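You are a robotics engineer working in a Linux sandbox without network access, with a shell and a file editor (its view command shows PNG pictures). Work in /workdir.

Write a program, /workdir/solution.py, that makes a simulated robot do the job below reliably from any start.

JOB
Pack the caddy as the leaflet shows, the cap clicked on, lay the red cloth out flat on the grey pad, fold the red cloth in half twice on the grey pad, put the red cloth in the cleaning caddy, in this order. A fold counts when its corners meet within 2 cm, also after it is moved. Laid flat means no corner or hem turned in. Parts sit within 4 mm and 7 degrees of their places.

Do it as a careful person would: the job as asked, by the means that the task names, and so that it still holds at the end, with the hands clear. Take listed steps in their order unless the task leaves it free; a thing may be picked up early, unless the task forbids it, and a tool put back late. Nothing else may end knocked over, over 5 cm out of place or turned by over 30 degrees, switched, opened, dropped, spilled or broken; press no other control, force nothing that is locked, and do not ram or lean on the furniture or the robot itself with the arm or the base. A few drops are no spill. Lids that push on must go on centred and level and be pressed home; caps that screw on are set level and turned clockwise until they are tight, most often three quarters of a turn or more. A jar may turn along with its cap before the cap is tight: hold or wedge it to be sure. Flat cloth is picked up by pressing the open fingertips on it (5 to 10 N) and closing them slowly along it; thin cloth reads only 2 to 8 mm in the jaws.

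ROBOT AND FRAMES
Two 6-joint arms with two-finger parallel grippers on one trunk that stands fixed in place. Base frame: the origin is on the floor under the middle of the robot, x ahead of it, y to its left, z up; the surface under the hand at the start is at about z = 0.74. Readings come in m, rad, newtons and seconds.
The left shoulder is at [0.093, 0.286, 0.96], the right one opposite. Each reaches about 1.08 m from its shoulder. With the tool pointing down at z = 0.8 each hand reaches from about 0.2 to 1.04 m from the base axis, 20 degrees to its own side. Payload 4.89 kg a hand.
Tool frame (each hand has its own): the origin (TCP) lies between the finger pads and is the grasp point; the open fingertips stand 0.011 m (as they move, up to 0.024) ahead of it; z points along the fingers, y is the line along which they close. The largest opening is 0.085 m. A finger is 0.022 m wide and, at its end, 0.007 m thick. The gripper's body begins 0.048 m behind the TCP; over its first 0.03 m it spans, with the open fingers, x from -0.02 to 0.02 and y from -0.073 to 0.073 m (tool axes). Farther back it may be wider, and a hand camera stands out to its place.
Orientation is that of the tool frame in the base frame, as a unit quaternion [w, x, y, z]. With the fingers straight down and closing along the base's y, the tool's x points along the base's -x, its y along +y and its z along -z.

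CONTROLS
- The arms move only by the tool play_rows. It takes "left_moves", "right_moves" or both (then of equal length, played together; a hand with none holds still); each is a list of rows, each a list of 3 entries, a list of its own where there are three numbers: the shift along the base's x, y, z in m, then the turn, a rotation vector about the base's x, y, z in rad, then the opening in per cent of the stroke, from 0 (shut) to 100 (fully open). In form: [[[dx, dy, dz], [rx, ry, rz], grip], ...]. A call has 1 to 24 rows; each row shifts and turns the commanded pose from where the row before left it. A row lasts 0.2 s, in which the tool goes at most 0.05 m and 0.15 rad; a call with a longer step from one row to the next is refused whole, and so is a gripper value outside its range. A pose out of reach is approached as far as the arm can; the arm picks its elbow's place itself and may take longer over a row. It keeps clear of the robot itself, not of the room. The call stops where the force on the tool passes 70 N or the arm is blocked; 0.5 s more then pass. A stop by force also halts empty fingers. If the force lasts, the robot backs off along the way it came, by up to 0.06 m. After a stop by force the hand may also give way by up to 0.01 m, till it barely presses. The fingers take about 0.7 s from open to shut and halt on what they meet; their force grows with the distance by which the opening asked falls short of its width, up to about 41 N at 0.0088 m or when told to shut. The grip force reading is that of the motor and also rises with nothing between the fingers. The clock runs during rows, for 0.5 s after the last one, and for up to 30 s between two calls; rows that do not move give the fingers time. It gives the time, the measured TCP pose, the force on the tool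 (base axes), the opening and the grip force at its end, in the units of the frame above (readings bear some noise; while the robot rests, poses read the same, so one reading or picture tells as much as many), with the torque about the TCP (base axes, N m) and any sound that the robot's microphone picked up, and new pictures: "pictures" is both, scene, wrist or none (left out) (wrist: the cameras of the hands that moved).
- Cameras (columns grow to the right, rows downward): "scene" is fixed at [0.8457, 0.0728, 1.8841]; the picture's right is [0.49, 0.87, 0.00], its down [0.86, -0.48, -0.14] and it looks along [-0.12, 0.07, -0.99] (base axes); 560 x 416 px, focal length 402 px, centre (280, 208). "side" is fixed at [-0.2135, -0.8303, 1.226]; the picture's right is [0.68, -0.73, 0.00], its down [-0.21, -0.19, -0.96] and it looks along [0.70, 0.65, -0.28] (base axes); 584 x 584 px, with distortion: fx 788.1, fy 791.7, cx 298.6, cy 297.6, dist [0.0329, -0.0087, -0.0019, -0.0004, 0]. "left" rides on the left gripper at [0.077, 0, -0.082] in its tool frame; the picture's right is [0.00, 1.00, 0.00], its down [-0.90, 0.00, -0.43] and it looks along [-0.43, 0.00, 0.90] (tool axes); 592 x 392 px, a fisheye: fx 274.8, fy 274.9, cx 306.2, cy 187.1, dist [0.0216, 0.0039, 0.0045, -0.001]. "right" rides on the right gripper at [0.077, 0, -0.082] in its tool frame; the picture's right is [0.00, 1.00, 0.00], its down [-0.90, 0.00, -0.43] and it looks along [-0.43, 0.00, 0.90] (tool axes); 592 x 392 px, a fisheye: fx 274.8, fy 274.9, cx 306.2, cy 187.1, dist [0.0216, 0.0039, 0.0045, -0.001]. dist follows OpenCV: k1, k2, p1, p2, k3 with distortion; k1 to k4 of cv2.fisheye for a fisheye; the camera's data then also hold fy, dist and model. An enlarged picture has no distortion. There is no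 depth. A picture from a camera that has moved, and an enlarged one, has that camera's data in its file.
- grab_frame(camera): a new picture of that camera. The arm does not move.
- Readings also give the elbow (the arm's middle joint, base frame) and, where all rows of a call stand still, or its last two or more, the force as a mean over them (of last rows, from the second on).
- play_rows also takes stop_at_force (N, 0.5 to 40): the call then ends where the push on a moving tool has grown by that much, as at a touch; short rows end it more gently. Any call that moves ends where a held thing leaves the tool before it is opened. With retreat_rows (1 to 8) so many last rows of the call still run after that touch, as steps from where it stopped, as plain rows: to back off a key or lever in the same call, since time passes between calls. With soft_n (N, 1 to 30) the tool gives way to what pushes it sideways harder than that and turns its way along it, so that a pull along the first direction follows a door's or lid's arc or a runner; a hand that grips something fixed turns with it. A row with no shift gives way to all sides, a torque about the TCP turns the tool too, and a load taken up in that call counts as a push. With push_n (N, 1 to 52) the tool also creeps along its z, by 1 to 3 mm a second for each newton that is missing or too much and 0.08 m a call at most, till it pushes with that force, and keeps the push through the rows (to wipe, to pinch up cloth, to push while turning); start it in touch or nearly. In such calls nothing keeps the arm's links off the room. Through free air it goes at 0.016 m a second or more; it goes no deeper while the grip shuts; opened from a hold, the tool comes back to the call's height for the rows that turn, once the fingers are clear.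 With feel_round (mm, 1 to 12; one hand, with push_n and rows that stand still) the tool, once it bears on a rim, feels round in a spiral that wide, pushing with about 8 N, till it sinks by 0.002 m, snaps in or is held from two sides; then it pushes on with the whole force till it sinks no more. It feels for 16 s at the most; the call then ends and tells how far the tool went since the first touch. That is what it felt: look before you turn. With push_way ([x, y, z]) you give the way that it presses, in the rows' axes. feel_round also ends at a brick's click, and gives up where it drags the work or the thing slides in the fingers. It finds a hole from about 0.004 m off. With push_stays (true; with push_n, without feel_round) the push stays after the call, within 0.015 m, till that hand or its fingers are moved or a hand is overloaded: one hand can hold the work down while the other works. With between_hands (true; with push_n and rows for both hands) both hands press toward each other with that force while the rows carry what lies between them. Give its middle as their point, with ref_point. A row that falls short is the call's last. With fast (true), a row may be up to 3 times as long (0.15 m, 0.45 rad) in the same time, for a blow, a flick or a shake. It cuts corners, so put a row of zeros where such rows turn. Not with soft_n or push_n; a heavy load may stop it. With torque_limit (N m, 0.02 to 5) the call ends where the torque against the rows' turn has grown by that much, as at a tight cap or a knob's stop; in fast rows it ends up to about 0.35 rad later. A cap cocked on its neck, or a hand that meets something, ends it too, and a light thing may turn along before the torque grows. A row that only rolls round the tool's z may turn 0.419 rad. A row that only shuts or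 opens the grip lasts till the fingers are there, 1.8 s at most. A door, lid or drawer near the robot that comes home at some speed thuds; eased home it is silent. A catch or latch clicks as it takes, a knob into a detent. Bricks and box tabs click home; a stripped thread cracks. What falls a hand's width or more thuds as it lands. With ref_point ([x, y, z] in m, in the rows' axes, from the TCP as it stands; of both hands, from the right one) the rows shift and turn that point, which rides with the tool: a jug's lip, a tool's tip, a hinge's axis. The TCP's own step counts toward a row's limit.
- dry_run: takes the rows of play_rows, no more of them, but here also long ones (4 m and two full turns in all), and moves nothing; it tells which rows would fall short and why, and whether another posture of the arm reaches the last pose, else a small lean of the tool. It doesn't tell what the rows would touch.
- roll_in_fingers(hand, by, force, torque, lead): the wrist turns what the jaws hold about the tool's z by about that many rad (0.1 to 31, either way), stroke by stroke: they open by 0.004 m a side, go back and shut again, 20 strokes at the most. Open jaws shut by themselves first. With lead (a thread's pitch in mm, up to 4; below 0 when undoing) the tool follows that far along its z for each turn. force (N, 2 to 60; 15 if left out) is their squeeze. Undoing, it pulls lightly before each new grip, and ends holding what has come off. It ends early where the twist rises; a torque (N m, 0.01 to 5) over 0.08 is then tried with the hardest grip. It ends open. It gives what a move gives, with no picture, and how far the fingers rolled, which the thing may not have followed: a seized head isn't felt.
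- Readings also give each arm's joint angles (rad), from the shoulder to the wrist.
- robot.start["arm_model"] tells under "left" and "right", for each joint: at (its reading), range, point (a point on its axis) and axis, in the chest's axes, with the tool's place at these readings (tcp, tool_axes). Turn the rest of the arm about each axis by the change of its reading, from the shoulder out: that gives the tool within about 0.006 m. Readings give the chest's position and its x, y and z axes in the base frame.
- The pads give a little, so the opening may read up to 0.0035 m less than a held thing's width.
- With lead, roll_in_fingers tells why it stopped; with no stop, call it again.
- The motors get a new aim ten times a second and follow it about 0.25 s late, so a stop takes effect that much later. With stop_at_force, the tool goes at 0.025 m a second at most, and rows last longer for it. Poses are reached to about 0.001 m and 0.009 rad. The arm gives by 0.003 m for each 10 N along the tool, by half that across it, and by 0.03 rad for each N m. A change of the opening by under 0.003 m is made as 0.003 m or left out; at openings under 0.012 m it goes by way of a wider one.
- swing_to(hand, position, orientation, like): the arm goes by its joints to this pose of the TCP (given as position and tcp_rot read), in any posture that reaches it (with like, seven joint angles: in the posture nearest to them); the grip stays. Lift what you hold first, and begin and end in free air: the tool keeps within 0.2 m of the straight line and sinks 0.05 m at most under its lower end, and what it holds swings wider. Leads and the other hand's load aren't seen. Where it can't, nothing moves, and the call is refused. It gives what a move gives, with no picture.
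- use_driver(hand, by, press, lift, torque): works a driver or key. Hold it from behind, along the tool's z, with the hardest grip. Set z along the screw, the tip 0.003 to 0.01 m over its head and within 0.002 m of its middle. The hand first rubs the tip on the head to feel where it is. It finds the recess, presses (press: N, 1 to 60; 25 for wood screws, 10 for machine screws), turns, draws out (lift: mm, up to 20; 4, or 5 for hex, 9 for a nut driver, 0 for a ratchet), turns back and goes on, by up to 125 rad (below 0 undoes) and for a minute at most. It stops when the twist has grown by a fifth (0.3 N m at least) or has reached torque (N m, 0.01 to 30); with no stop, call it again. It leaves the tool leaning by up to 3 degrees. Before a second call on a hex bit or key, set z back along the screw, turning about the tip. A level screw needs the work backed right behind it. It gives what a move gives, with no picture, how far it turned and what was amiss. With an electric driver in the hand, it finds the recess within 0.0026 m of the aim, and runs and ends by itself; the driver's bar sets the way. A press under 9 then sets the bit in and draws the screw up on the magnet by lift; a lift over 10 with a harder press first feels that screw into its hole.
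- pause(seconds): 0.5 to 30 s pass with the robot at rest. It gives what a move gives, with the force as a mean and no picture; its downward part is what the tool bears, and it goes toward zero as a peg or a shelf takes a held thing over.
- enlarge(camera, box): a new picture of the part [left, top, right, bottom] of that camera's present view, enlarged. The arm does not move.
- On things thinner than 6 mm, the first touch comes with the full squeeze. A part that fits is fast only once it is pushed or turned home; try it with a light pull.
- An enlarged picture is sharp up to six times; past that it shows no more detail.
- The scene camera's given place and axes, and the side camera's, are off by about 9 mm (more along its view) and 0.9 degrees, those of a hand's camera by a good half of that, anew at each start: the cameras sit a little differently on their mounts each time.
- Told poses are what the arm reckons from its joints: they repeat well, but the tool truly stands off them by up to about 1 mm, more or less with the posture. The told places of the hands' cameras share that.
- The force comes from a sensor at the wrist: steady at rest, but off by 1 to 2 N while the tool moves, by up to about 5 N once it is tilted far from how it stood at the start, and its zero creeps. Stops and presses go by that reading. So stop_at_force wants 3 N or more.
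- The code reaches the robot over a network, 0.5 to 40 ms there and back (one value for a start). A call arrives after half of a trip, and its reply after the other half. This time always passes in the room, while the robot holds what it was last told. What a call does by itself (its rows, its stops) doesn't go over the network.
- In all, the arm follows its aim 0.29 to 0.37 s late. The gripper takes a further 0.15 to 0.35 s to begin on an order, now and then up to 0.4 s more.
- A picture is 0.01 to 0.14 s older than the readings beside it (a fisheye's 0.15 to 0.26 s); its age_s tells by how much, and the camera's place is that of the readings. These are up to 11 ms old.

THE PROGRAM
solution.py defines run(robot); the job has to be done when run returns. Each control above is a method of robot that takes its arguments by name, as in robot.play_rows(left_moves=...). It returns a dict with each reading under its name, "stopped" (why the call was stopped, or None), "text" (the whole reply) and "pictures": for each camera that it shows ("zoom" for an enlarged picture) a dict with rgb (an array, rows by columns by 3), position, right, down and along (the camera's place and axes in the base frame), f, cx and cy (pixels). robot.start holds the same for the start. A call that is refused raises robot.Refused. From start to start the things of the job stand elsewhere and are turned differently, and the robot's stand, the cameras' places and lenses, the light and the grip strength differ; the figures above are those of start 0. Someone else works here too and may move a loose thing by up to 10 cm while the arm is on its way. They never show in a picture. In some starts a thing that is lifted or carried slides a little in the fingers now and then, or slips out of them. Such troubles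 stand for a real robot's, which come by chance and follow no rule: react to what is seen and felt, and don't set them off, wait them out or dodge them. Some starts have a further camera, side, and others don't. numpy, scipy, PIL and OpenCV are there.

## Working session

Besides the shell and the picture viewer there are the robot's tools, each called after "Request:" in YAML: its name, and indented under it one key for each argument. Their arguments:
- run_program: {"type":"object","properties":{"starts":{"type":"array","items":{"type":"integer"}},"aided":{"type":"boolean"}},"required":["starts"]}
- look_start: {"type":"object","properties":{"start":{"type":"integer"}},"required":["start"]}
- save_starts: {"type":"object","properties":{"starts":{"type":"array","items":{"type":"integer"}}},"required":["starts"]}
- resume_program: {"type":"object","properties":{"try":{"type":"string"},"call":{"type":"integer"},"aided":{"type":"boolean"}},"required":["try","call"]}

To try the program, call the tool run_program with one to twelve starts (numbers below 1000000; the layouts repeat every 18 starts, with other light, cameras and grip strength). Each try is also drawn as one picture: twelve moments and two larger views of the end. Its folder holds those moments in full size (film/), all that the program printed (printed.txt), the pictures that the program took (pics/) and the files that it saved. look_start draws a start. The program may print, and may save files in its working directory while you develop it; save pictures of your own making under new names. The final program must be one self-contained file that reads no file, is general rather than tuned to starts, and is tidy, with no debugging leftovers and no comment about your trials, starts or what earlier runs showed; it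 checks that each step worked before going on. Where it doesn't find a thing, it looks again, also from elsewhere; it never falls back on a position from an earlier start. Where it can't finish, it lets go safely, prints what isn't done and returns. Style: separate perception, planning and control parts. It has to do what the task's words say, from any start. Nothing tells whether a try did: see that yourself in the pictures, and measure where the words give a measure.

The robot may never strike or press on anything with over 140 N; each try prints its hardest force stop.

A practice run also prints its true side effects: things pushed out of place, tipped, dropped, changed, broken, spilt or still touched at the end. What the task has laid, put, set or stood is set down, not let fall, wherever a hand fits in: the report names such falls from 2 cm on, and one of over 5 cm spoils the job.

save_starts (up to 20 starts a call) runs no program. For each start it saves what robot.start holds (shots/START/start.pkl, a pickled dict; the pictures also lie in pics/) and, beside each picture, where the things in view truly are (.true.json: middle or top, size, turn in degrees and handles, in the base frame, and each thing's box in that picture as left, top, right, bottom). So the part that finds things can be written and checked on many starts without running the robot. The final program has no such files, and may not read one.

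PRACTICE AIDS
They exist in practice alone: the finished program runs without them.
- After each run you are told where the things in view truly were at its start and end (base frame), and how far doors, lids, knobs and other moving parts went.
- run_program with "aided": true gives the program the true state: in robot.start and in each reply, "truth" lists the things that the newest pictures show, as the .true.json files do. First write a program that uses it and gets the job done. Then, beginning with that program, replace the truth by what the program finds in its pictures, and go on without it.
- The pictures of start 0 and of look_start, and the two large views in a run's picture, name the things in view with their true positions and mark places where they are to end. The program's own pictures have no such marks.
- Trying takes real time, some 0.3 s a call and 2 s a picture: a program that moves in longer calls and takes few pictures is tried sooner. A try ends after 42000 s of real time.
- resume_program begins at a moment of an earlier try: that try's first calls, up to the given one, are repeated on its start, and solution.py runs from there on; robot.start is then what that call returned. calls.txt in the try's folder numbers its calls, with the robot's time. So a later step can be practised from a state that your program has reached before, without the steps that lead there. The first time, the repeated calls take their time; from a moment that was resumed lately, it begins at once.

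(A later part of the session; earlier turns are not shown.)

Request:
run_program:
  starts: [0,1,2,4,6,7,11,12,14,15,16,17]
  aided: true

```text
start 0: the program ran to its end; ended at 945 s after 456 calls; force stops 0; side effects: none; picture: runs/030_start0/film.png
truly, at the start (base frame, m): mister bottle middle [0.941, 0.324, 0.803], turned 94.0 degrees; felt eraser middle [1.09, 0.382, 0.782], turned -89.0 degrees; dusting brush middle [0.65, 0.346, 0.748], turned 19.0 degrees; mister cap middle [0.953, 0.391, 0.756], turned -151.0 degrees; red cloth middle [0.791, 0.266, 0.763], its own corners [[0.757, 0.362, 0.745], [0.829, 0.303, 0.746], [0.745, 0.141, 0.745], [0.738, 0.3, 0.745]], 21% lying open; grey pad top [0.78, 0.015, 0.744], turned -90.0 degrees; cleaning caddy top [0.739, -0.295, 0.746], turned -90.0 degrees; cleaning caddy middle [0.77, -0.295, 0.761], turned -90.0 degrees
truly, at the end (base frame, m): mister bottle middle [0.874, -0.231, 0.811], turned 119.0 degrees; felt eraser middle [0.874, -0.303, 0.79], turned 90.0 degrees; dusting brush middle [0.874, -0.37, 0.816], turned 89.0 degrees; mister cap middle [0.874, -0.231, 0.864], turned -138.0 degrees; red cloth middle [0.735, -0.315, 0.755], its own corners [[0.666, -0.335, 0.751], [0.703, -0.334, 0.759], [0.667, -0.386, 0.75], [0.676, -0.386, 0.76]], 24% lying open; grey pad top [0.78, 0.015, 0.744], turned -90.0 degrees; cleaning caddy top [0.737, -0.298, 0.746], turned -90.0 degrees
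The job is done.

start 1: the program ran to its end; ended at 618 s after 343 calls; force stops 0; side effects: none; picture: runs/030_start1/film.png
truly, at the start (base frame, m): mister bottle middle [0.873, 0.126, 0.803], turned -28.0 degrees; felt eraser middle [0.895, 0.226, 0.782], turned 117.0 degrees; dusting brush middle [0.643, 0.143, 0.748], turned -9.0 degrees; mister cap middle [1.01, 0.216, 0.756], turned -95.0 degrees; red cloth middle [0.766, 0.156, 0.76], its own corners [[0.742, 0.245, 0.741], [0.815, 0.197, 0.743], [0.712, 0.036, 0.746], [0.723, 0.21, 0.745]], 25% lying open; grey pad top [0.78, -0.135, 0.744], turned -90.0 degrees; cleaning caddy top [0.739, -0.445, 0.746], turned -90.0 degrees; cleaning caddy middle [0.77, -0.445, 0.761], turned -90.0 degrees
truly, at the end (base frame, m): mister bottle middle [0.876, -0.377, 0.811], turned 7.0 degrees; felt eraser middle [0.875, -0.448, 0.79], turned 90.0 degrees; dusting brush middle [0.875, -0.516, 0.816], turned 90.0 degrees; mister cap middle [0.876, -0.377, 0.864], turned 85.0 degrees; red cloth middle [0.734, -0.452, 0.759], its own corners [[0.794, -0.365, 0.747], [0.816, -0.424, 0.747], [0.8, -0.392, 0.749], [0.755, -0.393, 0.747]], 23% lying open; grey pad top [0.78, -0.135, 0.744], turned -90.0 degrees; cleaning caddy top [0.739, -0.445, 0.746], turned -90.0 degrees
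The job is done.

start 2: the program ran to its end; ended at 1150 s after 505 calls; force stops 0; side effects: cd cloth is still touched; picture: runs/030_start2/film.png
truly, at the start (base frame, m): mister bottle middle [0.909, 0.217, 0.803], turned 104.0 degrees; felt eraser middle [0.918, 0.321, 0.782], turned 35.0 degrees; dusting brush middle [0.65, 0.216, 0.748], turned 7.0 degrees; mister cap middle [0.862, 0.388, 0.756], turned -33.0 degrees; red cloth middle [0.778, 0.311, 0.758], its own corners [[0.756, 0.39, 0.741], [0.832, 0.36, 0.742], [0.735, 0.175, 0.741], [0.736, 0.346, 0.753]], 23% lying open; grey pad top [0.78, -0.035, 0.744], turned -90.0 degrees; cleaning caddy top [0.739, -0.345, 0.746], turned -90.0 degrees
truly, at the end (base frame, m): mister bottle middle [0.874, -0.276, 0.811], turned 155.0 degrees; felt eraser middle [0.874, -0.349, 0.79], turned -90.0 degrees; dusting brush middle [0.874, -0.417, 0.815], turned 90.0 degrees; mister cap middle [0.874, -0.276, 0.864], turned 0.0 degrees; red cloth middle [0.754, -0.342, 0.761], its own corners [[0.729, -0.269, 0.747], [0.683, -0.297, 0.77], [0.684, -0.273, 0.774], [0.694, -0.28, 0.76]], 16% lying open; grey pad top [0.78, -0.035, 0.744], turned -90.0 degrees; cleaning caddy top [0.739, -0.345, 0.746], turned -90.0 degrees; cleaning caddy middle [0.77, -0.345, 0.761], turned -90.0 degrees; caddy leaflet middle [1.07, -0.105, 0.873], turned -86.0 degrees
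Not done: put it in the caddy.

start 4: the program ran to its end; ended at 1059 s after 507 calls; force stops 0; side effects: cd cloth on the floor; picture: runs/030_start4/film.png
truly, at the start (base frame, m): mister bottle middle [0.999, 0.258, 0.803], turned 115.0 degrees; felt eraser middle [0.88, 0.371, 0.782], turned 124.0 degrees; dusting brush middle [0.647, 0.316, 0.748], turned 2.0 degrees; mister cap middle [0.874, 0.462, 0.756], turned 97.0 degrees; red cloth middle [0.792, 0.27, 0.763], its own corners [[0.771, 0.365, 0.745], [0.838, 0.308, 0.743], [0.728, 0.152, 0.745], [0.765, 0.315, 0.785]], 16% lying open; grey pad top [0.78, 0.015, 0.744], turned -90.0 degrees; cleaning caddy top [0.739, -0.295, 0.746], turned -90.0 degrees; cleaning caddy middle [0.77, -0.295, 0.761], turned -90.0 degrees
truly, at the end (base frame, m): mister bottle middle [0.875, -0.227, 0.811], turned 118.0 degrees; felt eraser middle [0.876, -0.299, 0.79], turned -90.0 degrees; dusting brush middle [0.876, -0.366, 0.816], turned 90.0 degrees; mister cap middle [0.875, -0.227, 0.864], turned 134.0 degrees; red cloth middle [0.731, -0.018, 0.007], its own corners [[0.781, 0.147, 0.004], [0.826, -0.125, 0.001], [0.748, -0.179, 0.001], [0.735, 0.079, 0.027]], 47% lying open; grey pad top [0.78, 0.015, 0.744], turned -90.0 degrees; cleaning caddy top [0.739, -0.295, 0.746], turned -90.0 degrees
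Starting afresh with the cloth, as the fold is not neat: its outline is ragged.
Starting afresh with the cloth, as the cloth is not to be seen.
Starting afresh with the cloth, as the cloth is not to be seen.
Starting afresh with the cloth, as the cloth is not to be seen.
Giving up, as the cloth does not come out right.
Not done: lay the cloth flat, fold it once, fold it again, put it in the caddy.

start 6: the program ran to its end; ended at 1151 s after 755 calls; force stops 0; side effects: none; picture: runs/030_start6/film.png
truly, at the start (base frame, m): mister bottle middle [0.945, 0.193, 0.803], turned -67.0 degrees; felt eraser middle [0.959, 0.279, 0.782], turned -77.0 degrees; dusting brush middle [0.708, 0.223, 0.748], turned 1.0 degrees; mister cap middle [0.919, 0.388, 0.756], turned 164.0 degrees; red cloth middle [0.85, 0.258, 0.76], its own corners [[0.792, 0.339, 0.741], [0.877, 0.307, 0.749], [0.859, 0.12, 0.741], [0.786, 0.29, 0.745]], 26% lying open; grey pad top [0.83, -0.085, 0.744], turned -90.0 degrees; cleaning caddy top [0.789, -0.395, 0.746], turned -90.0 degrees; cleaning caddy middle [0.82, -0.395, 0.761], turned -90.0 degrees
truly, at the end (base frame, m): mister bottle middle [0.926, -0.327, 0.811], turned 34.0 degrees; felt eraser middle [0.926, -0.397, 0.79], turned 90.0 degrees; dusting brush middle [0.861, -0.484, 0.779], turned -113.0 degrees; mister cap middle [0.926, -0.327, 0.864], turned 104.0 degrees; red cloth middle [0.85, 0.258, 0.76], its own corners [[0.792, 0.339, 0.741], [0.877, 0.307, 0.749], [0.859, 0.12, 0.741], [0.786, 0.29, 0.745]], 26% lying open; grey pad top [0.83, -0.085, 0.744], turned -90.0 degrees; cleaning caddy top [0.789, -0.395, 0.746], turned -90.0 degrees; cleaning caddy middle [0.82, -0.395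, 0.761], turned -90.0 degrees
Not done: pack the dusting brush, lay the cloth flat, fold it once, fold it again, put it in the caddy.

start 7: the program ran to its end; ended at 1150 s after 536 calls; force stops 0; side effects: cd cloth is still touched; picture: runs/030_start7/film.png
truly, at the start (base frame, m): mister bottle middle [0.86, 0.266, 0.803], turned 30.0 degrees; felt eraser middle [0.989, 0.389, 0.782], turned -93.0 degrees; dusting brush middle [0.661, 0.312, 0.748], turned 9.0 degrees; mister cap middle [0.877, 0.404, 0.756], turned 154.0 degrees; red cloth middle [0.764, 0.298, 0.761], its own corners [[0.737, 0.383, 0.741], [0.808, 0.341, 0.748], [0.71, 0.19, 0.746], [0.729, 0.348, 0.743]], 23% lying open; grey pad top [0.78, 0.015, 0.744], turned -90.0 degrees; cleaning caddy top [0.739, -0.295, 0.746], turned -90.0 degrees; cleaning caddy middle [0.77, -0.295, 0.761], turned -90.0 degrees
truly, at the end (base frame, m): mister bottle middle [0.875, -0.226, 0.811], turned 79.0 degrees; felt eraser middle [0.875, -0.299, 0.79], turned 90.0 degrees; dusting brush middle [0.874, -0.368, 0.816], turned 90.0 degrees; mister cap middle [0.875, -0.226, 0.864], turned -164.0 degrees; red cloth middle [0.745, 0.2, 0.755], its own corners [[0.702, 0.305, 0.747], [0.717, 0.254, 0.759], [0.789, 0.143, 0.751], [0.726, 0.133, 0.752]], 33% lying open; grey pad top [0.78, 0.015, 0.744], turned -90.0 degrees; cleaning caddy top [0.739, -0.295, 0.746], turned -90.0 degrees; caddy leaflet middle [1.114, 0.061, 0.873], turned -87.0 degrees
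Not done: lay the cloth flat, fold it once, fold it again, put it in the caddy.

start 11: the program ran to its end; ended at 673 s after 375 calls; force stops 0; side effects: none; picture: runs/030_start11/film.png
truly, at the start (base frame, m): mister bottle middle [0.923, 0.381, 0.803], turned -102.0 degrees; felt eraser middle [0.848, 0.353, 0.782], turned -20.0 degrees; dusting brush middle [0.648, 0.343, 0.748], turned 10.0 degrees; mister cap middle [0.951, 0.454, 0.756], turned 2.0 degrees; red cloth middle [0.761, 0.42, 0.761], its own corners [[0.736, 0.497, 0.741], [0.81, 0.466, 0.748], [0.704, 0.312, 0.741], [0.726, 0.472, 0.756]], 24% lying open; grey pad top [0.78, 0.065, 0.744], turned -90.0 degrees; cleaning caddy top [0.739, -0.245, 0.746], turned -90.0 degrees; cleaning caddy middle [0.77, -0.245, 0.761], turned -90.0 degrees
truly, at the end (base frame, m): mister bottle middle [0.874, -0.178, 0.811], turned -140.0 degrees; felt eraser middle [0.875, -0.248, 0.79], turned -90.0 degrees; dusting brush middle [0.874, -0.317, 0.816], turned 90.0 degrees; mister cap middle [0.874, -0.178, 0.864], turned 13.0 degrees; red cloth middle [0.728, -0.257, 0.758], its own corners [[0.665, -0.318, 0.747], [0.672, -0.315, 0.749], [0.668, -0.334, 0.747], [0.67, -0.286, 0.747]], 24% lying open; grey pad top [0.78, 0.065, 0.744], turned -90.0 degrees; cleaning caddy top [0.739, -0.245, 0.746], turned -90.0 degrees
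The job is done.

start 12: the program ran to its end; ended at 1150 s after 809 calls; force stops 0; side effects: none; picture: runs/030_start12/film.png
truly, at the start (base frame, m): mister bottle middle [0.935, 0.408, 0.803], turned 85.0 degrees; felt eraser middle [0.944, 0.192, 0.782], turned -40.0 degrees; dusting brush middle [0.67, 0.219, 0.748], turned -2.0 degrees; mister cap middle [0.855, 0.239, 0.756], turned 142.0 degrees; red cloth middle [0.763, 0.275, 0.763], its own corners [[0.725, 0.362, 0.741], [0.812, 0.322, 0.746], [0.712, 0.166, 0.741], [0.714, 0.314, 0.741]], 21% lying open; grey pad top [0.78, -0.035, 0.744], turned -90.0 degrees; cleaning caddy top [0.739, -0.345, 0.746], turned -90.0 degrees
truly, at the end (base frame, m): mister bottle middle [0.876, -0.276, 0.811], turned -69.0 degrees; felt eraser middle [0.876, -0.348, 0.79], turned -90.0 degrees; dusting brush middle [0.817, -0.42, 0.781], turned 93.0 degrees; mister cap middle [0.876, -0.276, 0.864], turned -178.0 degrees; red cloth middle [0.763, 0.274, 0.762], its own corners [[0.725, 0.362, 0.741], [0.812, 0.322, 0.746], [0.712, 0.166, 0.741], [0.714, 0.314, 0.741]], 21% lying open; grey pad top [0.78, -0.035, 0.744], turned -90.0 degrees; cleaning caddy top [0.739, -0.345, 0.746], turned -90.0 degrees; cleaning caddy middle [0.77, -0.345, 0.761], turned -90.0 degrees
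Not done: pack the dusting brush, lay the cloth flat, fold it once, fold it again, put it in the caddy.

start 14: the program ran to its end; ended at 900 s after 443 calls; force stops 0; side effects: none; picture: runs/030_start14/film.png
truly, at the start (base frame, m): mister bottle middle [0.966, 0.336, 0.803], turned -56.0 degrees; felt eraser middle [0.881, 0.32, 0.782], turned 16.0 degrees; dusting brush middle [0.67, 0.315, 0.748], turned -1.0 degrees; mister cap middle [0.853, 0.474, 0.756], turned -134.0 degrees; red cloth middle [0.77, 0.326, 0.76], its own corners [[0.752, 0.408, 0.741], [0.825, 0.367, 0.744], [0.707, 0.207, 0.745], [0.738, 0.363, 0.744]], 21% lying open; grey pad top [0.78, 0.065, 0.744], turned -90.0 degrees; cleaning caddy top [0.739, -0.245, 0.746], turned -90.0 degrees; cleaning caddy middle [0.77, -0.245, 0.761], turned -90.0 degrees
truly, at the end (base frame, m): mister bottle middle [0.876, -0.177, 0.811], turned -33.0 degrees; felt eraser middle [0.876, -0.248, 0.79], turned -90.0 degrees; dusting brush middle [0.875, -0.317, 0.816], turned 90.0 degrees; mister cap middle [0.876, -0.177, 0.864], turned -99.0 degrees; red cloth middle [0.762, -0.234, 0.764], its own corners [[0.725, -0.32, 0.747], [0.753, -0.283, 0.753], [0.702, -0.299, 0.747], [0.726, -0.317, 0.75]], 19% lying open; grey pad top [0.78, 0.065, 0.744], turned -90.0 degrees; cleaning caddy top [0.739, -0.245, 0.746], turned -90.0 degrees
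The job is done.

start 15: the program ran to its end; ended at 964 s after 459 calls; force stops 0; side effects: none; picture: runs/030_start15/film.png
truly, at the start (base frame, m): mister bottle middle [0.899, 0.187, 0.803], turned -171.0 degrees; felt eraser middle [0.865, 0.321, 0.782], turned 153.0 degrees; dusting brush middle [0.67, 0.141, 0.748], turned -2.0 degrees; mister cap middle [0.928, 0.096, 0.756], turned 155.0 degrees; red cloth middle [0.785, 0.144, 0.76], its own corners [[0.76, 0.228, 0.741], [0.833, 0.201, 0.749], [0.728, 0.027, 0.745], [0.72, 0.173, 0.742]], 22% lying open; grey pad top [0.78, -0.135, 0.744], turned -90.0 degrees; cleaning caddy top [0.739, -0.445, 0.746], turned -90.0 degrees; cleaning caddy middle [0.77, -0.445, 0.761], turned -90.0 degrees
truly, at the end (base frame, m): mister bottle middle [0.876, -0.378, 0.811], turned -134.0 degrees; felt eraser middle [0.876, -0.449, 0.79], turned 90.0 degrees; dusting brush middle [0.875, -0.518, 0.816], turned 90.0 degrees; mister cap middle [0.876, -0.378, 0.864], turned -146.0 degrees; red cloth middle [0.735, -0.432, 0.756], its own corners [[0.674, -0.364, 0.749], [0.686, -0.383, 0.748], [0.683, -0.392, 0.747], [0.669, -0.361, 0.758]], 24% lying open; grey pad top [0.78, -0.135, 0.744], turned -90.0 degrees; cleaning caddy top [0.739, -0.445, 0.746], turned -90.0 degrees
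The job is done.

start 16: the program ran to its end; ended at 642 s after 329 calls; force stops 0; side effects: none; picture: runs/030_start16/film.png
truly, at the start (base frame, m): mister bottle middle [0.935, 0.304, 0.803], turned 102.0 degrees; felt eraser middle [0.88, 0.221, 0.782], turned 28.0 degrees; dusting brush middle [0.651, 0.297, 0.748], turned -15.0 degrees; mister cap middle [0.929, 0.367, 0.756], turned 81.0 degrees; red cloth middle [0.749, 0.262, 0.758], its own corners [[0.729, 0.353, 0.741], [0.8, 0.31, 0.752], [0.706, 0.132, 0.745], [0.693, 0.292, 0.741]], 24% lying open; grey pad top [0.78, -0.035, 0.744], turned -90.0 degrees; cleaning caddy top [0.739, -0.345, 0.746], turned -90.0 degrees; cleaning caddy middle [0.77, -0.345, 0.761], turned -90.0 degrees
truly, at the end (base frame, m): mister bottle middle [0.877, -0.274, 0.811], turned -48.0 degrees; felt eraser middle [0.876, -0.346, 0.79], turned 90.0 degrees; dusting brush middle [0.878, -0.415, 0.816], turned 90.0 degrees; mister cap middle [0.877, -0.274, 0.864], turned 100.0 degrees; red cloth middle [0.737, -0.356, 0.761], its own corners [[0.799, -0.297, 0.747], [0.797, -0.294, 0.758], [0.817, -0.298, 0.752], [0.819, -0.309, 0.748]], 19% lying open; grey pad top [0.78, -0.035, 0.744], turned -90.0 degrees; cleaning caddy top [0.741, -0.344, 0.746], turned -90.0 degrees
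The job is done.

start 17: the program ran to its end; ended at 1152 s after 780 calls; force stops 0; side effects: none; picture: runs/030_start17/film.png
truly, at the start (base frame, m): mister bottle middle [0.934, 0.249, 0.803], turned 88.0 degrees; felt eraser middle [0.935, 0.324, 0.782], turned 151.0 degrees; dusting brush middle [0.71, 0.229, 0.748], turned -12.0 degrees; mister cap middle [1.045, 0.284, 0.756], turned 84.0 degrees; red cloth middle [0.838, 0.253, 0.76], its own corners [[0.816, 0.359, 0.744], [0.872, 0.284, 0.748], [0.784, 0.141, 0.745], [0.799, 0.302, 0.755]], 22% lying open; grey pad top [0.83, -0.035, 0.744], turned -90.0 degrees; cleaning caddy top [0.789, -0.345, 0.746], turned -90.0 degrees; cleaning caddy middle [0.82, -0.345, 0.761], turned -90.0 degrees
truly, at the end (base frame, m): mister bottle middle [0.926, -0.276, 0.811], turned -62.0 degrees; felt eraser middle [0.926, -0.349, 0.79], turned -90.0 degrees; dusting brush middle [0.879, -0.42, 0.785], turned 90.0 degrees; mister cap middle [0.926, -0.276, 0.864], turned -33.0 degrees; red cloth middle [0.838, 0.253, 0.76], its own corners [[0.816, 0.359, 0.744], [0.872, 0.284, 0.748], [0.784, 0.141, 0.745], [0.799, 0.302, 0.755]], 22% lying open; grey pad top [0.83, -0.035, 0.744], turned -90.0 degrees; cleaning caddy top [0.789, -0.345, 0.746], turned -90.0 degrees; caddy leaflet middle [1.106, 0.008, 0.873], turned -91.0 degrees; cleaning caddy middle [0.82, -0.345, 0.761], turned -90.0 degrees
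Not done: pack the dusting brush, lay the cloth flat, fold it once, fold it again, put it in the caddy.
```

```bash
cd /workdir; for s in 0 1 2 4 6 7 11 12 14 15 16 17; do echo "=== $s"; grep -E "^(START|CHECKPOINT|FOLD|STOWED|TROUBLE|GIVING|RAKE|Traceback|RuntimeError)" runs/030_start$s/log.txt | cut -c1-200; done
```

```text
=== 0
START 0 /workdir/runs/030_start0 [0.8457, 0.0728, 1.8841] {'deep': 0.03, 'tip': 0.008, 'gap2': 0.06, 'ridge': 0.07, 'stow': 4}
CHECKPOINT begin t 65.8 pics 12 real 178
CHECKPOINT bottle t 110.2 pics 21 real 317
CHECKPOINT cap t 180.4 pics 34 real 510
CHECKPOINT eraser t 280.8 pics 45 real 805
CHECKPOINT brush t 324.5 pics 53 real 920
CHECKPOINT flat t 793.8 pics 89 real 3629
FOLD 1 None pairs 01 21 12 279 23 12 30 285 02 294 13 270
CHECKPOINT fold1 t 853.4 pics 92 real 3891
FOLD 2 None pairs 01 51 12 89 23 13 30 60 02 68 13 80
CHECKPOINT fold2 t 908.9 pics 96 real 4262
STOWED pairs 01 38 12 64 23 13 30 53 02 51 13 59
=== 1
START 1 /workdir/runs/030_start1 [0.4015, -0.2242, 2.1637] {'deep': 0.038, 'tip': 0.008, 'gap2': 0.06, 'ridge': 0.07, 'stow': 2}
CHECKPOINT begin t 64.6 pics 12 real 183
CHECKPOINT bottle t 106.6 pics 23 real 311
CHECKPOINT cap t 206.2 pics 38 real 600
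CHECKPOINT eraser t 280.4 pics 49 real 811
CHECKPOINT brush t 324.1 pics 57 real 936
CHECKPOINT flat t 461.8 pics 69 real 1929
FOLD 1 None pairs 01 8 12 291 23 11 30 295 02 299 13 287
CHECKPOINT fold1 t 516.4 pics 72 real 2270
FOLD 2 its outline is ragged pairs 01 15 12 4 23 32 30 42 02 15 13 35
CHECKPOINT fold2 t 577.2 pics 76 real 2773
STOWED pairs 01 63 12 36 23 45 30 48 02 28 13 68
=== 2
START 2 /workdir/runs/030_start2 [0.3837, -0.1481, 2.1554] {'deep': 0.045, 'tip': 0.008, 'gap2': 0.06, 'ridge': 0.07, 'stow': 5}
CHECKPOINT begin t 64.7 pics 12 real 178
CHECKPOINT bottle t 106.6 pics 21 real 302
CHECKPOINT cap t 181.1 pics 34 real 508
CHECKPOINT eraser t 257.9 pics 45 real 727
CHECKPOINT brush t 301.0 pics 53 real 840
CHECKPOINT flat t 994.0 pics 101 real 5381
FOLD 1 None pairs 01 283 12 17 23 294 30 3 02 297 13 280
CHECKPOINT fold1 t 1051.6 pics 104 real 5719
FOLD 2 None pairs 01 36 12 27 23 14 30 22 02 33 13 29
CHECKPOINT fold2 t 1115.8 pics 108 real 6209
Traceback (most recent call last):
RuntimeError: time limit
=== 4
START 4 /workdir/runs/030_start4 [0.3955, 0.2941, 2.1313] {'deep': 0.038, 'tip': 0.008, 'gap2': 0.06, 'ridge': 0.07, 'stow': 4}
CHECKPOINT begin t 65.6 pics 12 real 174
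CHECKPOINT bottle t 110.8 pics 22 real 311
CHECKPOINT cap t 181.7 pics 35 real 500
CHECKPOINT eraser t 262.3 pics 46 real 730
CHECKPOINT brush t 306.7 pics 54 real 844
CHECKPOINT flat t 935.2 pics 99 real 4617
FOLD 1 its outline is ragged pairs 01 296 12 9 23 279 30 20 02 292 13 283
CHECKPOINT fold1 t 995.6 pics 102 real 4905
TROUBLE afresh the fold is not neat: its outline is ragged
TROUBLE the cloth is not to be seen
TROUBLE afresh the cloth is not to be seen
TROUBLE afresh the cloth is not to be seen
TROUBLE afresh the cloth is not to be seen
GIVING UP the cloth does not come out right
=== 6
START 6 /workdir/runs/030_start6 [0.4045, 0.1153, 1.786] {'deep': 0.03, 'tip': 0.008, 'gap2': 0.06, 'ridge': 0.07, 'stow': 2}
CHECKPOINT begin t 66.9 pics 11 real 177
CHECKPOINT bottle t 149.9 pics 24 real 418
CHECKPOINT cap t 242.8 pics 39 real 686
CHECKPOINT eraser t 323.1 pics 50 real 900
TROUBLE the dusting brush is not to be seen
TROUBLE the dusting brush is not to be seen
TROUBLE the dusting brush is not to be seen
TROUBLE the dusting brush is not to be seen
TROUBLE the dusting brush is not to be seen
TROUBLE the dusting brush is not to be seen
TROUBLE the dusting brush is not to be seen
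TROUBLE the dusting brush is not to be seen
TROUBLE the dusting brush is not to be seen
TROUBLE the dusting brush is not to be seen
TROUBLE the dusting brush is not to be seen
Traceback (most recent call last):
RuntimeError: time limit
=== 7
START 7 /workdir/runs/030_start7 [0.5496, -0.1147, 1.8321] {'deep': 0.038, 'tip': 0.008, 'gap2': 0.06, 'ridge': 0.07, 'stow': 5}
CHECKPOINT begin t 65.2 pics 12 real 171
CHECKPOINT bottle t 108.8 pics 23 real 308
CHECKPOINT cap t 176.4 pics 36 real 497
CHECKPOINT eraser t 255.3 pics 47 real 711
CHECKPOINT brush t 299.5 pics 55 real 850
Traceback (most recent call last):
RuntimeError: time limit
=== 11
START 11 /workdir/runs/030_start11 [0.5611, 0.0115, 1.8456] {'deep': 0.045, 'tip': 0.008, 'gap2': 0.06, 'ridge': 0.07, 'stow': 4}
CHECKPOINT begin t 64.0 pics 12 real 171
TROUBLE stopped in row 9 (left hand): the held thing left the tool; the commanded pose is now the measured one
CHECKPOINT bottle t 157.4 pics 32 real 462
CHECKPOINT cap t 223.7 pics 45 real 655
CHECKPOINT eraser t 298.4 pics 56 real 854
TROUBLE stopped in row 19 (right hand): the held thing left the tool; the commanded pose is now the measured one
CHECKPOINT brush t 368.1 pics 68 real 1052
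CHECKPOINT flat t 514.3 pics 80 real 2027
FOLD 1 None pairs 01 294 12 6 23 293 30 7 02 299 13 288
CHECKPOINT fold1 t 574.2 pics 83 real 2405
FOLD 2 None pairs 01 17 12 9 23 71 30 58 02 13 13 71
CHECKPOINT fold2 t 636.3 pics 87 real 2854
STOWED pairs 01 8 12 20 23 48 30 32 02 16 13 29
=== 12
START 12 /workdir/runs/030_start12 [0.6068, 0.1309, 1.8341] {'deep': 0.038, 'tip': 0.008, 'gap2': 0.06, 'ridge': 0.07, 'stow': 2}
CHECKPOINT begin t 66.8 pics 12 real 177
CHECKPOINT bottle t 139.5 pics 24 real 387
CHECKPOINT cap t 210.4 pics 37 real 610
TROUBLE stopped in row 6 (left hand): the held thing left the tool; the commanded pose is now the measured one
CHECKPOINT eraser t 320.3 pics 54 real 897
TROUBLE the dusting brush is not to be seen
TROUBLE the dusting brush is not to be seen
TROUBLE the dusting brush is not to be seen
TROUBLE the dusting brush is not to be seen
TROUBLE the dusting brush is not to be seen
TROUBLE the dusting brush is not to be seen
TROUBLE the dusting brush is not to be seen
TROUBLE the dusting brush is not to be seen
TROUBLE the dusting brush is not to be seen
TROUBLE the dusting brush is not to be seen
TROUBLE the dusting brush is not to be seen
TROUBLE the dusting brush is not to be seen
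TROUBLE the dusting brush is not to be seen
Traceback (most recent call last):
Traceback (most recent call last):
RuntimeError: time limit
=== 14
START 14 /workdir/runs/030_start14 [0.6174, 0.3513, 1.7768] {'deep': 0.03, 'tip': 0.008, 'gap2': 0.06, 'ridge': 0.07, 'stow': 5}
CHECKPOINT begin t 66.0 pics 12 real 183
CHECKPOINT bottle t 110.2 pics 23 real 322
CHECKPOINT cap t 177.4 pics 37 real 518
CHECKPOINT eraser t 253.9 pics 48 real 730
CHECKPOINT brush t 297.3 pics 56 real 857
CHECKPOINT flat t 717.2 pics 89 real 3227
FOLD 1 None pairs 01 6 12 293 23 5 30 294 02 298 13 289
CHECKPOINT fold1 t 779.6 pics 92 real 3478
FOLD 2 None pairs 01 18 12 13 23 21 30 4 02 18 13 21
CHECKPOINT fold2 t 844.5 pics 96 real 3864
STOWED pairs 01 47 12 54 23 30 30 4 02 31 13 44
=== 15
START 15 /workdir/runs/030_start15 [0.537, -0.2146, 1.8199] {'deep': 0.038, 'tip': 0.008, 'gap2': 0.06, 'ridge': 0.07, 'stow': 4}
CHECKPOINT begin t 62.8 pics 11 real 167
CHECKPOINT bottle t 104.3 pics 21 real 289
CHECKPOINT cap t 173.7 pics 35 real 486
CHECKPOINT eraser t 249.6 pics 46 real 697
CHECKPOINT brush t 297.9 pics 57 real 829
CHECKPOINT flat t 807.8 pics 93 real 4168
FOLD 1 None pairs 01 283 12 14 23 284 30 8 02 291 13 276
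CHECKPOINT fold1 t 863.8 pics 96 real 4439
FOLD 2 its sides measure [164, 145, 140, 152] mm pairs 01 37 12 6 23 42 30 15 02 36 13 45
CHECKPOINT fold2 t 925.5 pics 100 real 4886
STOWED pairs 01 22 12 10 23 36 30 11 02 29 13 30
=== 16
START 16 /workdir/runs/030_start16 [0.791, -0.1453, 1.8386] {'deep': 0.045, 'tip': 0.008, 'gap2': 0.06, 'ridge': 0.07, 'stow': 2}
CHECKPOINT begin t 66.8 pics 12 real 174
CHECKPOINT bottle t 140.3 pics 24 real 389
CHECKPOINT cap t 211.1 pics 37 real 589
CHECKPOINT eraser t 269.3 pics 46 real 764
CHECKPOINT brush t 316.7 pics 54 real 897
CHECKPOINT flat t 460.4 pics 66 real 1902
FOLD 1 None pairs 01 294 12 5 23 293 30 7 02 298 13 289
CHECKPOINT fold1 t 519.0 pics 69 real 2304
FOLD 2 None pairs 01 47 12 8 23 8 30 49 02 51 13 5
CHECKPOINT fold2 t 585.4 pics 73 real 2863
STOWED pairs 01 12 12 21 23 12 30 23 02 19 13 28
=== 17
START 17 /workdir/runs/030_start17 [0.5529, 0.2182, 1.7775] {'deep': 0.038, 'tip': 0.008, 'gap2': 0.06, 'ridge': 0.07, 'stow': 5}
CHECKPOINT begin t 64.4 pics 12 real 172
CHECKPOINT bottle t 133.9 pics 25 real 371
CHECKPOINT cap t 230.2 pics 40 real 645
CHECKPOINT eraser t 310.8 pics 51 real 857
TROUBLE the dusting brush is not to be seen
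TROUBLE the dusting brush is not to be seen
TROUBLE the dusting brush is not to be seen
TROUBLE the dusting brush is not to be seen
TROUBLE the dusting brush is not to be seen
TROUBLE the dusting brush is not to be seen
TROUBLE the dusting brush is not to be seen
TROUBLE the dusting brush is not to be seen
TROUBLE the dusting brush is not to be seen
TROUBLE the dusting brush is not to be seen
TROUBLE the dusting brush is not to be seen
TROUBLE the dusting brush is not to be seen
Traceback (most recent call last):
RuntimeError: time limit
```

```bash
cd /workdir; for s in 6 12 17; do echo "=== $s"; awk '/CHECKPOINT eraser/{f=1} f{print; n++} n>45{exit}' runs/030_start$s/log.txt | cut -c1-230; done
```

```text
=== 6
CHECKPOINT eraser t 323.1 pics 50 real 900
    t326.6 13  r [ 0.4499 -0.4996  1.0498] gap 85.1 gf 0 F [ 0.3 -0.4  0.9]  
  spot dusting brush scene 0.8 [0.7098 0.2262 0.7481]
overview caddy err [-1.5 -0.4 -0.5] yaw -0.2/-90.0 heap (array([0.8409, 0.2343, 0.7701]), array([0.0588, 0.1188, 0.03  ])) 
    dusting brush err [1.8 3.2 0.1] tilt 90.0/90
dusting brush right [0.7098 0.2262 0.7481] [ 0.9232 -0.4678  0.815 ] 4.6 0.038 -0.001
    t333.6 19  r [0.7099 0.1464 0.9098] gap 58.4 gf 0 F [0.2 1.1 1. ]  
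  check dusting brush 0.77 err [1.7 2.8 0.1] tilt 90.0/90
  joint 2 err [1.7 3.2 0.1] tilt 90.0/90
    t336.1 3  r [0.7104 0.1462 0.8197] gap 58.4 gf 0 F [0.4 1.7 1.5]  
  check dusting brush 0.74 err [1.7 3.2 0.1] tilt 90.0/90
  joint 3 err [1.6 3.2 0.1] tilt 90.0/90
    t338.1 1  r [0.7105 0.1528 0.811 ] gap 58.4 gf 0 F [-0.1  2.1  1.3]  
    t341.1 12 {'stop_at_force': 8.0} r [0.7093 0.1917 0.7656] gap 58.4 gf 0 F [-0.3  2.2  1.2]  
    t343.4 1  r [0.7092 0.1916 0.7657] gap 38.0 gf 33 F [-0.3  2.1  1.3]  
  held dusting brush err [1.2 3.2 0.1] tilt 89.8/90
    t344.8 4  r [0.709  0.1917 0.8105] gap 38.0 gf 33 F [-0.1  2.   0.4]  
    t350.4 24  r [ 0.9055 -0.4689  0.9189] gap 38.0 gf 33 F [-1.9  2.5  0.8]  
  caddy 1.0 err [ 0.3  2.2 -0.5] yaw -0.3/-90.0
    t352.4 1  r [ 0.9065 -0.4655  0.9135] gap 38.0 gf 34 F [-1.9  2.3  1.1]  
    t354.4 7 {'stop_at_force': 4.0} r [ 0.9073 -0.4658  0.888 ] gap 38.0 gf 33 F [-1.7  2.4  0.9]  
    t356.6 9 {'stop_at_force': 4.0} r [ 0.9077 -0.4651  0.8819] gap 38.0 gf 34 F [-1.9  2.   1.9] STOP stopped in row 8 (right hand): the force on the tool changed by as much as was asked; the commanded pose now lies on the row's 
  lowered True 32.4
    t373.9 2 {'push_n': 9.0, 'feel_round': 3.0} r [ 0.9082 -0.466   0.8803] gap 38.0 gf 32 F [-1.7  3.1  7.8]  ['the right tool went since the first touch: [0.0008, -0.0008, -0.0014]']
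    t375.2 7 {'stop_at_force': 12.0} r [ 0.908  -0.466   0.8802] gap 38.0 gf 32 F [-2.1  2.6  3.9] STOP stopped in row 4 (right hand): the force on the tool changed by as much as was asked; the commanded pose now lies on the row's
    t376.8 24 {'stop_at_force': 8.0} r [ 0.9077 -0.4658  0.8802] gap 38.0 gf 32 F [-2.1  2.6  2.1] STOP stopped in row 5 (right hand): the force on the tool changed by as much as was asked; the commanded pose now lies on the row's
  down 30.7
    t378.2 4  r [ 0.9076 -0.466   0.9099] gap 38.0 gf 32 F [-2.   2.3  0.8]  
    t379.1 1  r [ 0.9074 -0.4659  0.9185] gap 38.0 gf 32 F [-1.8  2.3  0.8]  
  caddy 1.0 err [ 0.   2.2 -0.4] yaw -0.3/-90.0
    t381.1 1  r [ 0.9073 -0.4647  0.9131] gap 38.0 gf 32 F [-2.5  2.6  0.5]  
    t383.1 7 {'stop_at_force': 4.0} r [ 0.9066 -0.4656  0.8889] gap 38.0 gf 32 F [-2.5  1.7  1.1]  
    t385.6 9 {'stop_at_force': 4.0} r [ 0.9066 -0.4658  0.8802] gap 38.0 gf 32 F [-1.5  2.6  1.1] STOP stopped in row 9 (right hand): the force on the tool changed by as much as was asked; the commanded pose now lies on the row's 
  lowered True 30.6
    t402.8 2 {'push_n': 9.0, 'feel_round': 3.0} r [ 0.9044 -0.4665  0.8778] gap 37.5 gf 32 F [-3.   5.   8.4]  ['the right tool went since the first touch: [-0.0016, -0.0008, -0.0022]']
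    t404.1 6 {'stop_at_force': 12.0} r [ 0.9052 -0.4678  0.8763] gap 37.5 gf 31 F [-2.3  3.1  1.1] STOP stopped in row 4 (right hand): the force on the tool changed by as much as was asked; the commanded pose now lies on the row's
    t405.7 21 {'stop_at_force': 8.0} r [ 0.9047 -0.4673  0.8763] gap 37.5 gf 32 F [-2.2  2.2  1.5] STOP stopped in row 5 (right hand): the force on the tool changed by as much as was asked; the commanded pose now lies on the row's
  down 26.7
    t406.9 1  r [ 0.9047 -0.4673  0.8764] gap 52.4 gf 0 F [-2.3  1.6  1.3]  
    t408.4 4  r [ 0.8513 -0.4706  0.9211] gap 52.4 gf 0 F [-1.5  2.8  1.5]  
    t410.2 6  r [ 0.872  -0.4595  0.941 ] gap 85.1 gf 0 F [-0.1 -0.1  0.6]  
  caddy 0.88 err [0.3 1.7 0. ] yaw -0.2/-90.0
  seated dusting brush [np.float64(0.0), np.float64(0.0), np.float64(0.0)] [0. 0. 0.] 0.0 err [64.1 18.4 36.5] tilt 0.0/112
    t414.5 12  r [ 0.4499 -0.5002  1.0501] gap 85.1 gf 0 F [ 0.3 -0.7 -0.3]  
overview caddy err [-1.4 -0.4 -0.5] yaw -0.2/-90.0 heap (array([0.8409, 0.2343, 0.7701]), array([0.0588, 0.1188, 0.03  ]))
    t420.0 12  r [ 0.8695 -0.4621  0.9418] gap 85.1 gf 0 F [-0.5  0.5  0.4]  
=== 12
CHECKPOINT eraser t 320.3 pics 54 real 897
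    t323.7 12  r [ 0.4493 -0.4987  1.05  ] gap 85.2 gf 0 F [-0.1  0.4 -0.1]  
  spot dusting brush scene 0.8 [0.6703 0.2216 0.7483]
overview caddy err [-0.3  0.7 -0. ] yaw 0.1/-90.0 heap (array([0.7555, 0.2548, 0.7703]), array([0.0856, 0.0825, 0.03  ])) 
    dusting brush err [0.3 2.6 0.3] tilt 90.0/90
dusting brush right [0.6703 0.2216 0.7483] [ 0.8748 -0.4161  0.8155] 4.9 0.038 -0.001
    t331.2 19  r [0.668  0.141  0.9095] gap 58.4 gf 0 F [ 0.1 -0.3  0.8]  
  check dusting brush 0.82 err [0.3 2.  0.3] tilt 90.0/90
  joint 2 err [0.1 2.4 0.3] tilt 90.0/90
    t333.7 3  r [0.6664 0.1422 0.8197] gap 58.4 gf 0 F [ 0.4 -0.6  1. ]  
  check dusting brush 0.77 err [0.1 2.2 0.3] tilt 90.0/90
  joint 3 err [0.1 2.3 0.3] tilt 90.0/90
    t335.8 1  r [0.6675 0.1473 0.8117] gap 58.4 gf 0 F [-0.3  0.3  0.5]  
    t339.1 13 {'stop_at_force': 8.0} r [0.6685 0.1866 0.766 ] gap 58.4 gf 0 F [ 0.  -0.4  1.1]  
    t341.3 1  r [0.6685 0.1867 0.7661] gap 38.0 gf 43 F [ 0.1 -0.1  1.3]  
  held dusting brush err [-0.3  2.3  0.3] tilt 89.9/90
    t342.9 4  r [0.6687 0.1866 0.8108] gap 38.0 gf 43 F [ 0.4  0.1 -0.3]  
    t348.1 22  r [ 0.8566 -0.416   0.9189] gap 38.0 gf 42 F [-0.4  0.6 -2.2]  
  caddy 0.95 err [-0.6  1.6  0.3] yaw 0.0/-90.0
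    t350.1 1  r [ 0.8566 -0.4161  0.9144] gap 38.0 gf 42 F [-0.7  0.7 -2.1]  
    t352.3 7 {'stop_at_force': 4.0} r [ 0.8564 -0.4151  0.8894] gap 38.0 gf 42 F [-0.6  0.6 -2.1]  
    t354.7 9 {'stop_at_force': 4.0} r [ 0.8562 -0.4152  0.8815] gap 38.0 gf 42 F [-0.4  0.8 -1.6] STOP stopped in row 9 (right hand): the force on the tool changed by as much as was asked; the commanded pose now lies on the row's 
  lowered True 31.1
    t372.0 2 {'push_n': 9.0, 'feel_round': 3.0} r [ 0.8574 -0.414   0.881 ] gap 38.0 gf 42 F [-4.1 -1.1  6.2]  ['the right tool went since the first touch: [0.0012, 0.0011, -0.0004]']
    t373.4 7 {'stop_at_force': 12.0} r [ 0.8583 -0.4138  0.8809] gap 38.0 gf 42 F [0.2 0.  0.4] STOP stopped in row 4 (right hand): the force on the tool changed by as much as was asked; the commanded pose now lies on the row's li
    t375.0 23 {'stop_at_force': 8.0} r [ 0.8583 -0.4135  0.881 ] gap 38.0 gf 42 F [-0.5  0.2 -1. ] STOP stopped in row 5 (right hand): the force on the tool changed by as much as was asked; the commanded pose now lies on the row's
  down 30.6
    t376.5 4  r [ 0.8581 -0.4123  0.9107] gap 38.0 gf 42 F [-0.8  0.8 -2.5]  
    t377.5 1  r [ 0.8565 -0.4154  0.9191] gap 38.0 gf 43 F [-0.8  1.  -2.4]  
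  caddy 0.97 err [-0.6  1.6  0.5] yaw 0.0/-90.0
    t379.6 1  r [ 0.8568 -0.4157  0.915 ] gap 38.0 gf 42 F [-0.8  0.4 -2.2]  
    t381.7 7 {'stop_at_force': 4.0} r [ 0.8572 -0.4147  0.8892] gap 38.0 gf 42 F [-0.7  0.4 -2.2]  
    t384.2 9 {'stop_at_force': 4.0} r [ 0.8565 -0.4155  0.8808] gap 38.0 gf 42 F [-0.3  0.7 -1.1] STOP stopped in row 9 (right hand): the force on the tool changed by as much as was asked; the commanded pose now lies on the row's 
  lowered True 30.2
    t401.5 2 {'push_n': 9.0, 'feel_round': 3.0} r [ 0.8572 -0.4141  0.8805] gap 38.0 gf 42 F [-3.2 -2.6  5.6]  ['the right tool went since the first touch: [0.0012, 0.0014, -0.0006]']
    t402.8 6 {'stop_at_force': 12.0} r [ 0.8577 -0.4139  0.8799] gap 38.0 gf 41 F [ 0.6 -1.5  0.6] STOP stopped in row 4 (right hand): the force on the tool changed by as much as was asked; the commanded pose now lies on the row's
    t404.2 23 {'stop_at_force': 8.0} r [ 0.8578 -0.4136  0.8802] gap 38.0 gf 42 F [-0.5  0.2 -0.5] STOP stopped in row 5 (right hand): the force on the tool changed by as much as was asked; the commanded pose now lies on the row's
  down 29.6
    t405.4 1  r [ 0.8578 -0.4125  0.8798] gap 52.4 gf 0 F [-0.9  0.  -2.4]  
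    t406.9 4  r [ 0.8045 -0.4142  0.925 ] gap 52.4 gf 0 F [-0.2  0.7 -2.3]  
    t408.8 6  r [ 0.8216 -0.4126  0.9429] gap 85.2 gf 0 F [-0.5  0.6 -0.3]  
  caddy 0.78 err [-0.6  1.4  0.8] yaw 0.1/-90.0
  seated dusting brush [np.float64(0.33), np.float64(0.29), np.float64(0.2)] [-0.2036 -0.4001 -1.2954] 0.024 err [57.3  4.2 34. ] tilt 1.3/114
    t413.0 11  r [ 0.4495 -0.4991  1.05  ] gap 85.2 gf 0 F [-0.4  0.7  0.3]  
overview caddy err [-0.1  0.7 -0.1] yaw 0.1/-90.0 heap (array([0.7585, 0.2551, 0.7703]), array([0.0441, 0.1118, 0.03  ]))
    t417.5 11  r [ 0.8224 -0.4134  0.943 ] gap 85.2 gf 0 F [-0.8  0.6 -0.5]  
=== 17
CHECKPOINT eraser t 310.8 pics 51 real 857
    t314.3 13  r [ 0.4495 -0.4993  1.0498] gap 85.1 gf 0 F [-0.4  0.4  0.6]  
  spot dusting brush scene 0.79 [0.7123 0.2299 0.7479]
overview caddy err [-0.1 -1.9 -1.1] yaw -0.1/-90.0 heap (array([0.8297, 0.2384, 0.7699]), array([0.1124, 0.0551, 0.03  ])) 
    dusting brush err [ 2.3  0.9 -0.1] tilt 90.0/90
dusting brush right [0.7123 0.2299 0.7479] [ 0.9248 -0.419   0.8144] 5.0 0.038 -0.001
    t321.8 19  r [0.6937 0.152  0.9097] gap 58.4 gf 0 F [-0.4  1.2  0.2]  
  check dusting brush 0.8 err [ 2.3  0.2 -0.1] tilt 90.0/90
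  joint 2 err [ 2.   0.4 -0.1] tilt 90.0/90
    t324.2 3  r [0.6956 0.1519 0.8188] gap 58.4 gf 0 F [-0.1  1.3  1.1]  
  check dusting brush 0.78 err [ 2.1  0.6 -0.1] tilt 90.0/90
  joint 3 err [ 2.1  0.5 -0.1] tilt 90.0/90
    t326.3 1  r [0.6974 0.1573 0.8121] gap 58.4 gf 0 F [0.2 1.1 0.5]  
    t329.6 13 {'stop_at_force': 8.0} r [0.7049 0.1953 0.7649] gap 58.4 gf 0 F [-0.5  0.9  0.2]  
    t331.5 1  r [0.7049 0.1952 0.7649] gap 38.1 gf 30 F [-0.2  0.8  0.7]  
  held dusting brush err [ 2.2  0.5 -0.1] tilt 89.9/90
    t333.0 4  r [0.7049 0.1953 0.8096] gap 38.1 gf 30 F [ 0.1  1.4 -0.1]  
    t338.6 25  r [ 0.9078 -0.4189  0.96  ] gap 38.1 gf 30 F [-4.1 -0.9  0.2]  
    t339.5 25  r [ 0.9076 -0.4189  0.9196] gap 38.1 gf 30 F [-3.4 -1.2  0.3]  
  caddy 0.98 err [ 0.6 -0.3 -0.6] yaw 0.0/-90.0
    t341.5 1  r [ 0.909  -0.4173  0.9142] gap 38.1 gf 30 F [-3.7 -1.   0.2]  
    t343.6 7 {'stop_at_force': 4.0} r [ 0.908  -0.4172  0.8888] gap 38.1 gf 30 F [-3.5 -1.4  0.1]  
    t345.5 9 {'stop_at_force': 4.0} r [ 0.908  -0.4175  0.8839] gap 38.1 gf 30 F [-3.5 -1.   0.9] STOP stopped in row 7 (right hand): the force on the tool changed by as much as was asked; the commanded pose now lies on the row's 
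  lowered True 33.9
    t362.8 2 {'push_n': 9.0, 'feel_round': 3.0} r [ 0.9065 -0.4197  0.8827] gap 38.1 gf 30 F [-3.3  1.   7.2]  ['the right tool went since the first touch: [-0.0016, -0.002, -0.0014]']
    t364.3 4  r [ 0.9064 -0.4209  0.9078] gap 38.1 gf 30 F [-3.7 -1.2  0. ]  
    t365.2 1  r [ 0.9081 -0.4171  0.9194] gap 38.1 gf 30 F [-3.3 -1.1  0.1]  
  caddy 0.93 err [ 0.2 -0.3 -0.4] yaw -0.1/-90.0
    t367.2 1  r [ 0.9081 -0.4172  0.9142] gap 38.1 gf 30 F [-3.7 -1.3  0.5]  
    t369.3 7 {'stop_at_force': 4.0} r [ 0.908  -0.4174  0.8888] gap 38.1 gf 30 F [-3.3 -1.1  0.2]  
    t371.5 9 {'stop_at_force': 4.0} r [ 0.9082 -0.4175  0.8827] gap 38.1 gf 31 F [-3.6 -1.5  1.3] STOP stopped in row 8 (right hand): the force on the tool changed by as much as was asked; the commanded pose now lies on the row's 
  lowered True 32.6
    t388.8 2 {'push_n': 9.0, 'feel_round': 3.0} r [ 0.9067 -0.4198  0.8811] gap 38.1 gf 29 F [-3.3  0.5  8.2]  ['the right tool went since the first touch: [-0.0013, -0.0024, -0.0017]']
    t390.1 7 {'stop_at_force': 12.0} r [ 0.9064 -0.4197  0.8789] gap 38.1 gf 28 F [-3.8 -0.8  0.5] STOP stopped in row 4 (right hand): the force on the tool changed by as much as was asked; the commanded pose now lies on the row's
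    t391.7 22 {'stop_at_force': 8.0} r [ 0.9063 -0.4201  0.8798] gap 38.1 gf 28 F [-3.5 -1.   1.2] STOP stopped in row 5 (right hand): the force on the tool changed by as much as was asked; the commanded pose now lies on the row's
  down 29.7
    t393.0 1  r [ 0.9064 -0.4201  0.88  ] gap 52.5 gf 0 F [-3.8 -1.3  0.5]  
    t394.5 4  r [ 0.853  -0.4209  0.9247] gap 52.5 gf 0 F [-3.5 -1.3 -0.1]  
    t396.4 6  r [ 0.8718 -0.4129  0.9416] gap 85.1 gf 0 F [-1.  -0.2  0. ]  
  caddy 0.65 err [ 0.9 -0.8  0.1] yaw -0.1/-90.0
  seated dusting brush [np.float64(0.37), np.float64(0.36), np.float64(0.4)] [ 0.0479 -2.6703  5.3612] 0.038 err [46.8 -0.7 36. ] tilt 2.1/118
    t400.7 12  r [ 0.4501 -0.4991  1.0494] gap 85.1 gf 0 F [-0.4  0.2  0.2]  
overview caddy err [-0.1 -1.8 -0.7] yaw -0.1/-90.0 heap (array([0.8306, 0.2379, 0.7699]), array([0.1124, 0.054 , 0.03  ]))
    t405.4 12  r [ 0.8712 -0.4155  0.941 ] gap 85.1 gf 0 F [-1.  -0.7  0.7]  
  caddy 0.65 err [ 1.7 -0.7 -0.6] yaw -0.1/-90.0
  seated dusting brush [np.float64(0.35), np.float64(0.43), np.float64(0.41)] [ 0.1849 -2.0065 14.9988] 0.055 err [47.7  0.1 44.9] tilt 2.9/118
```

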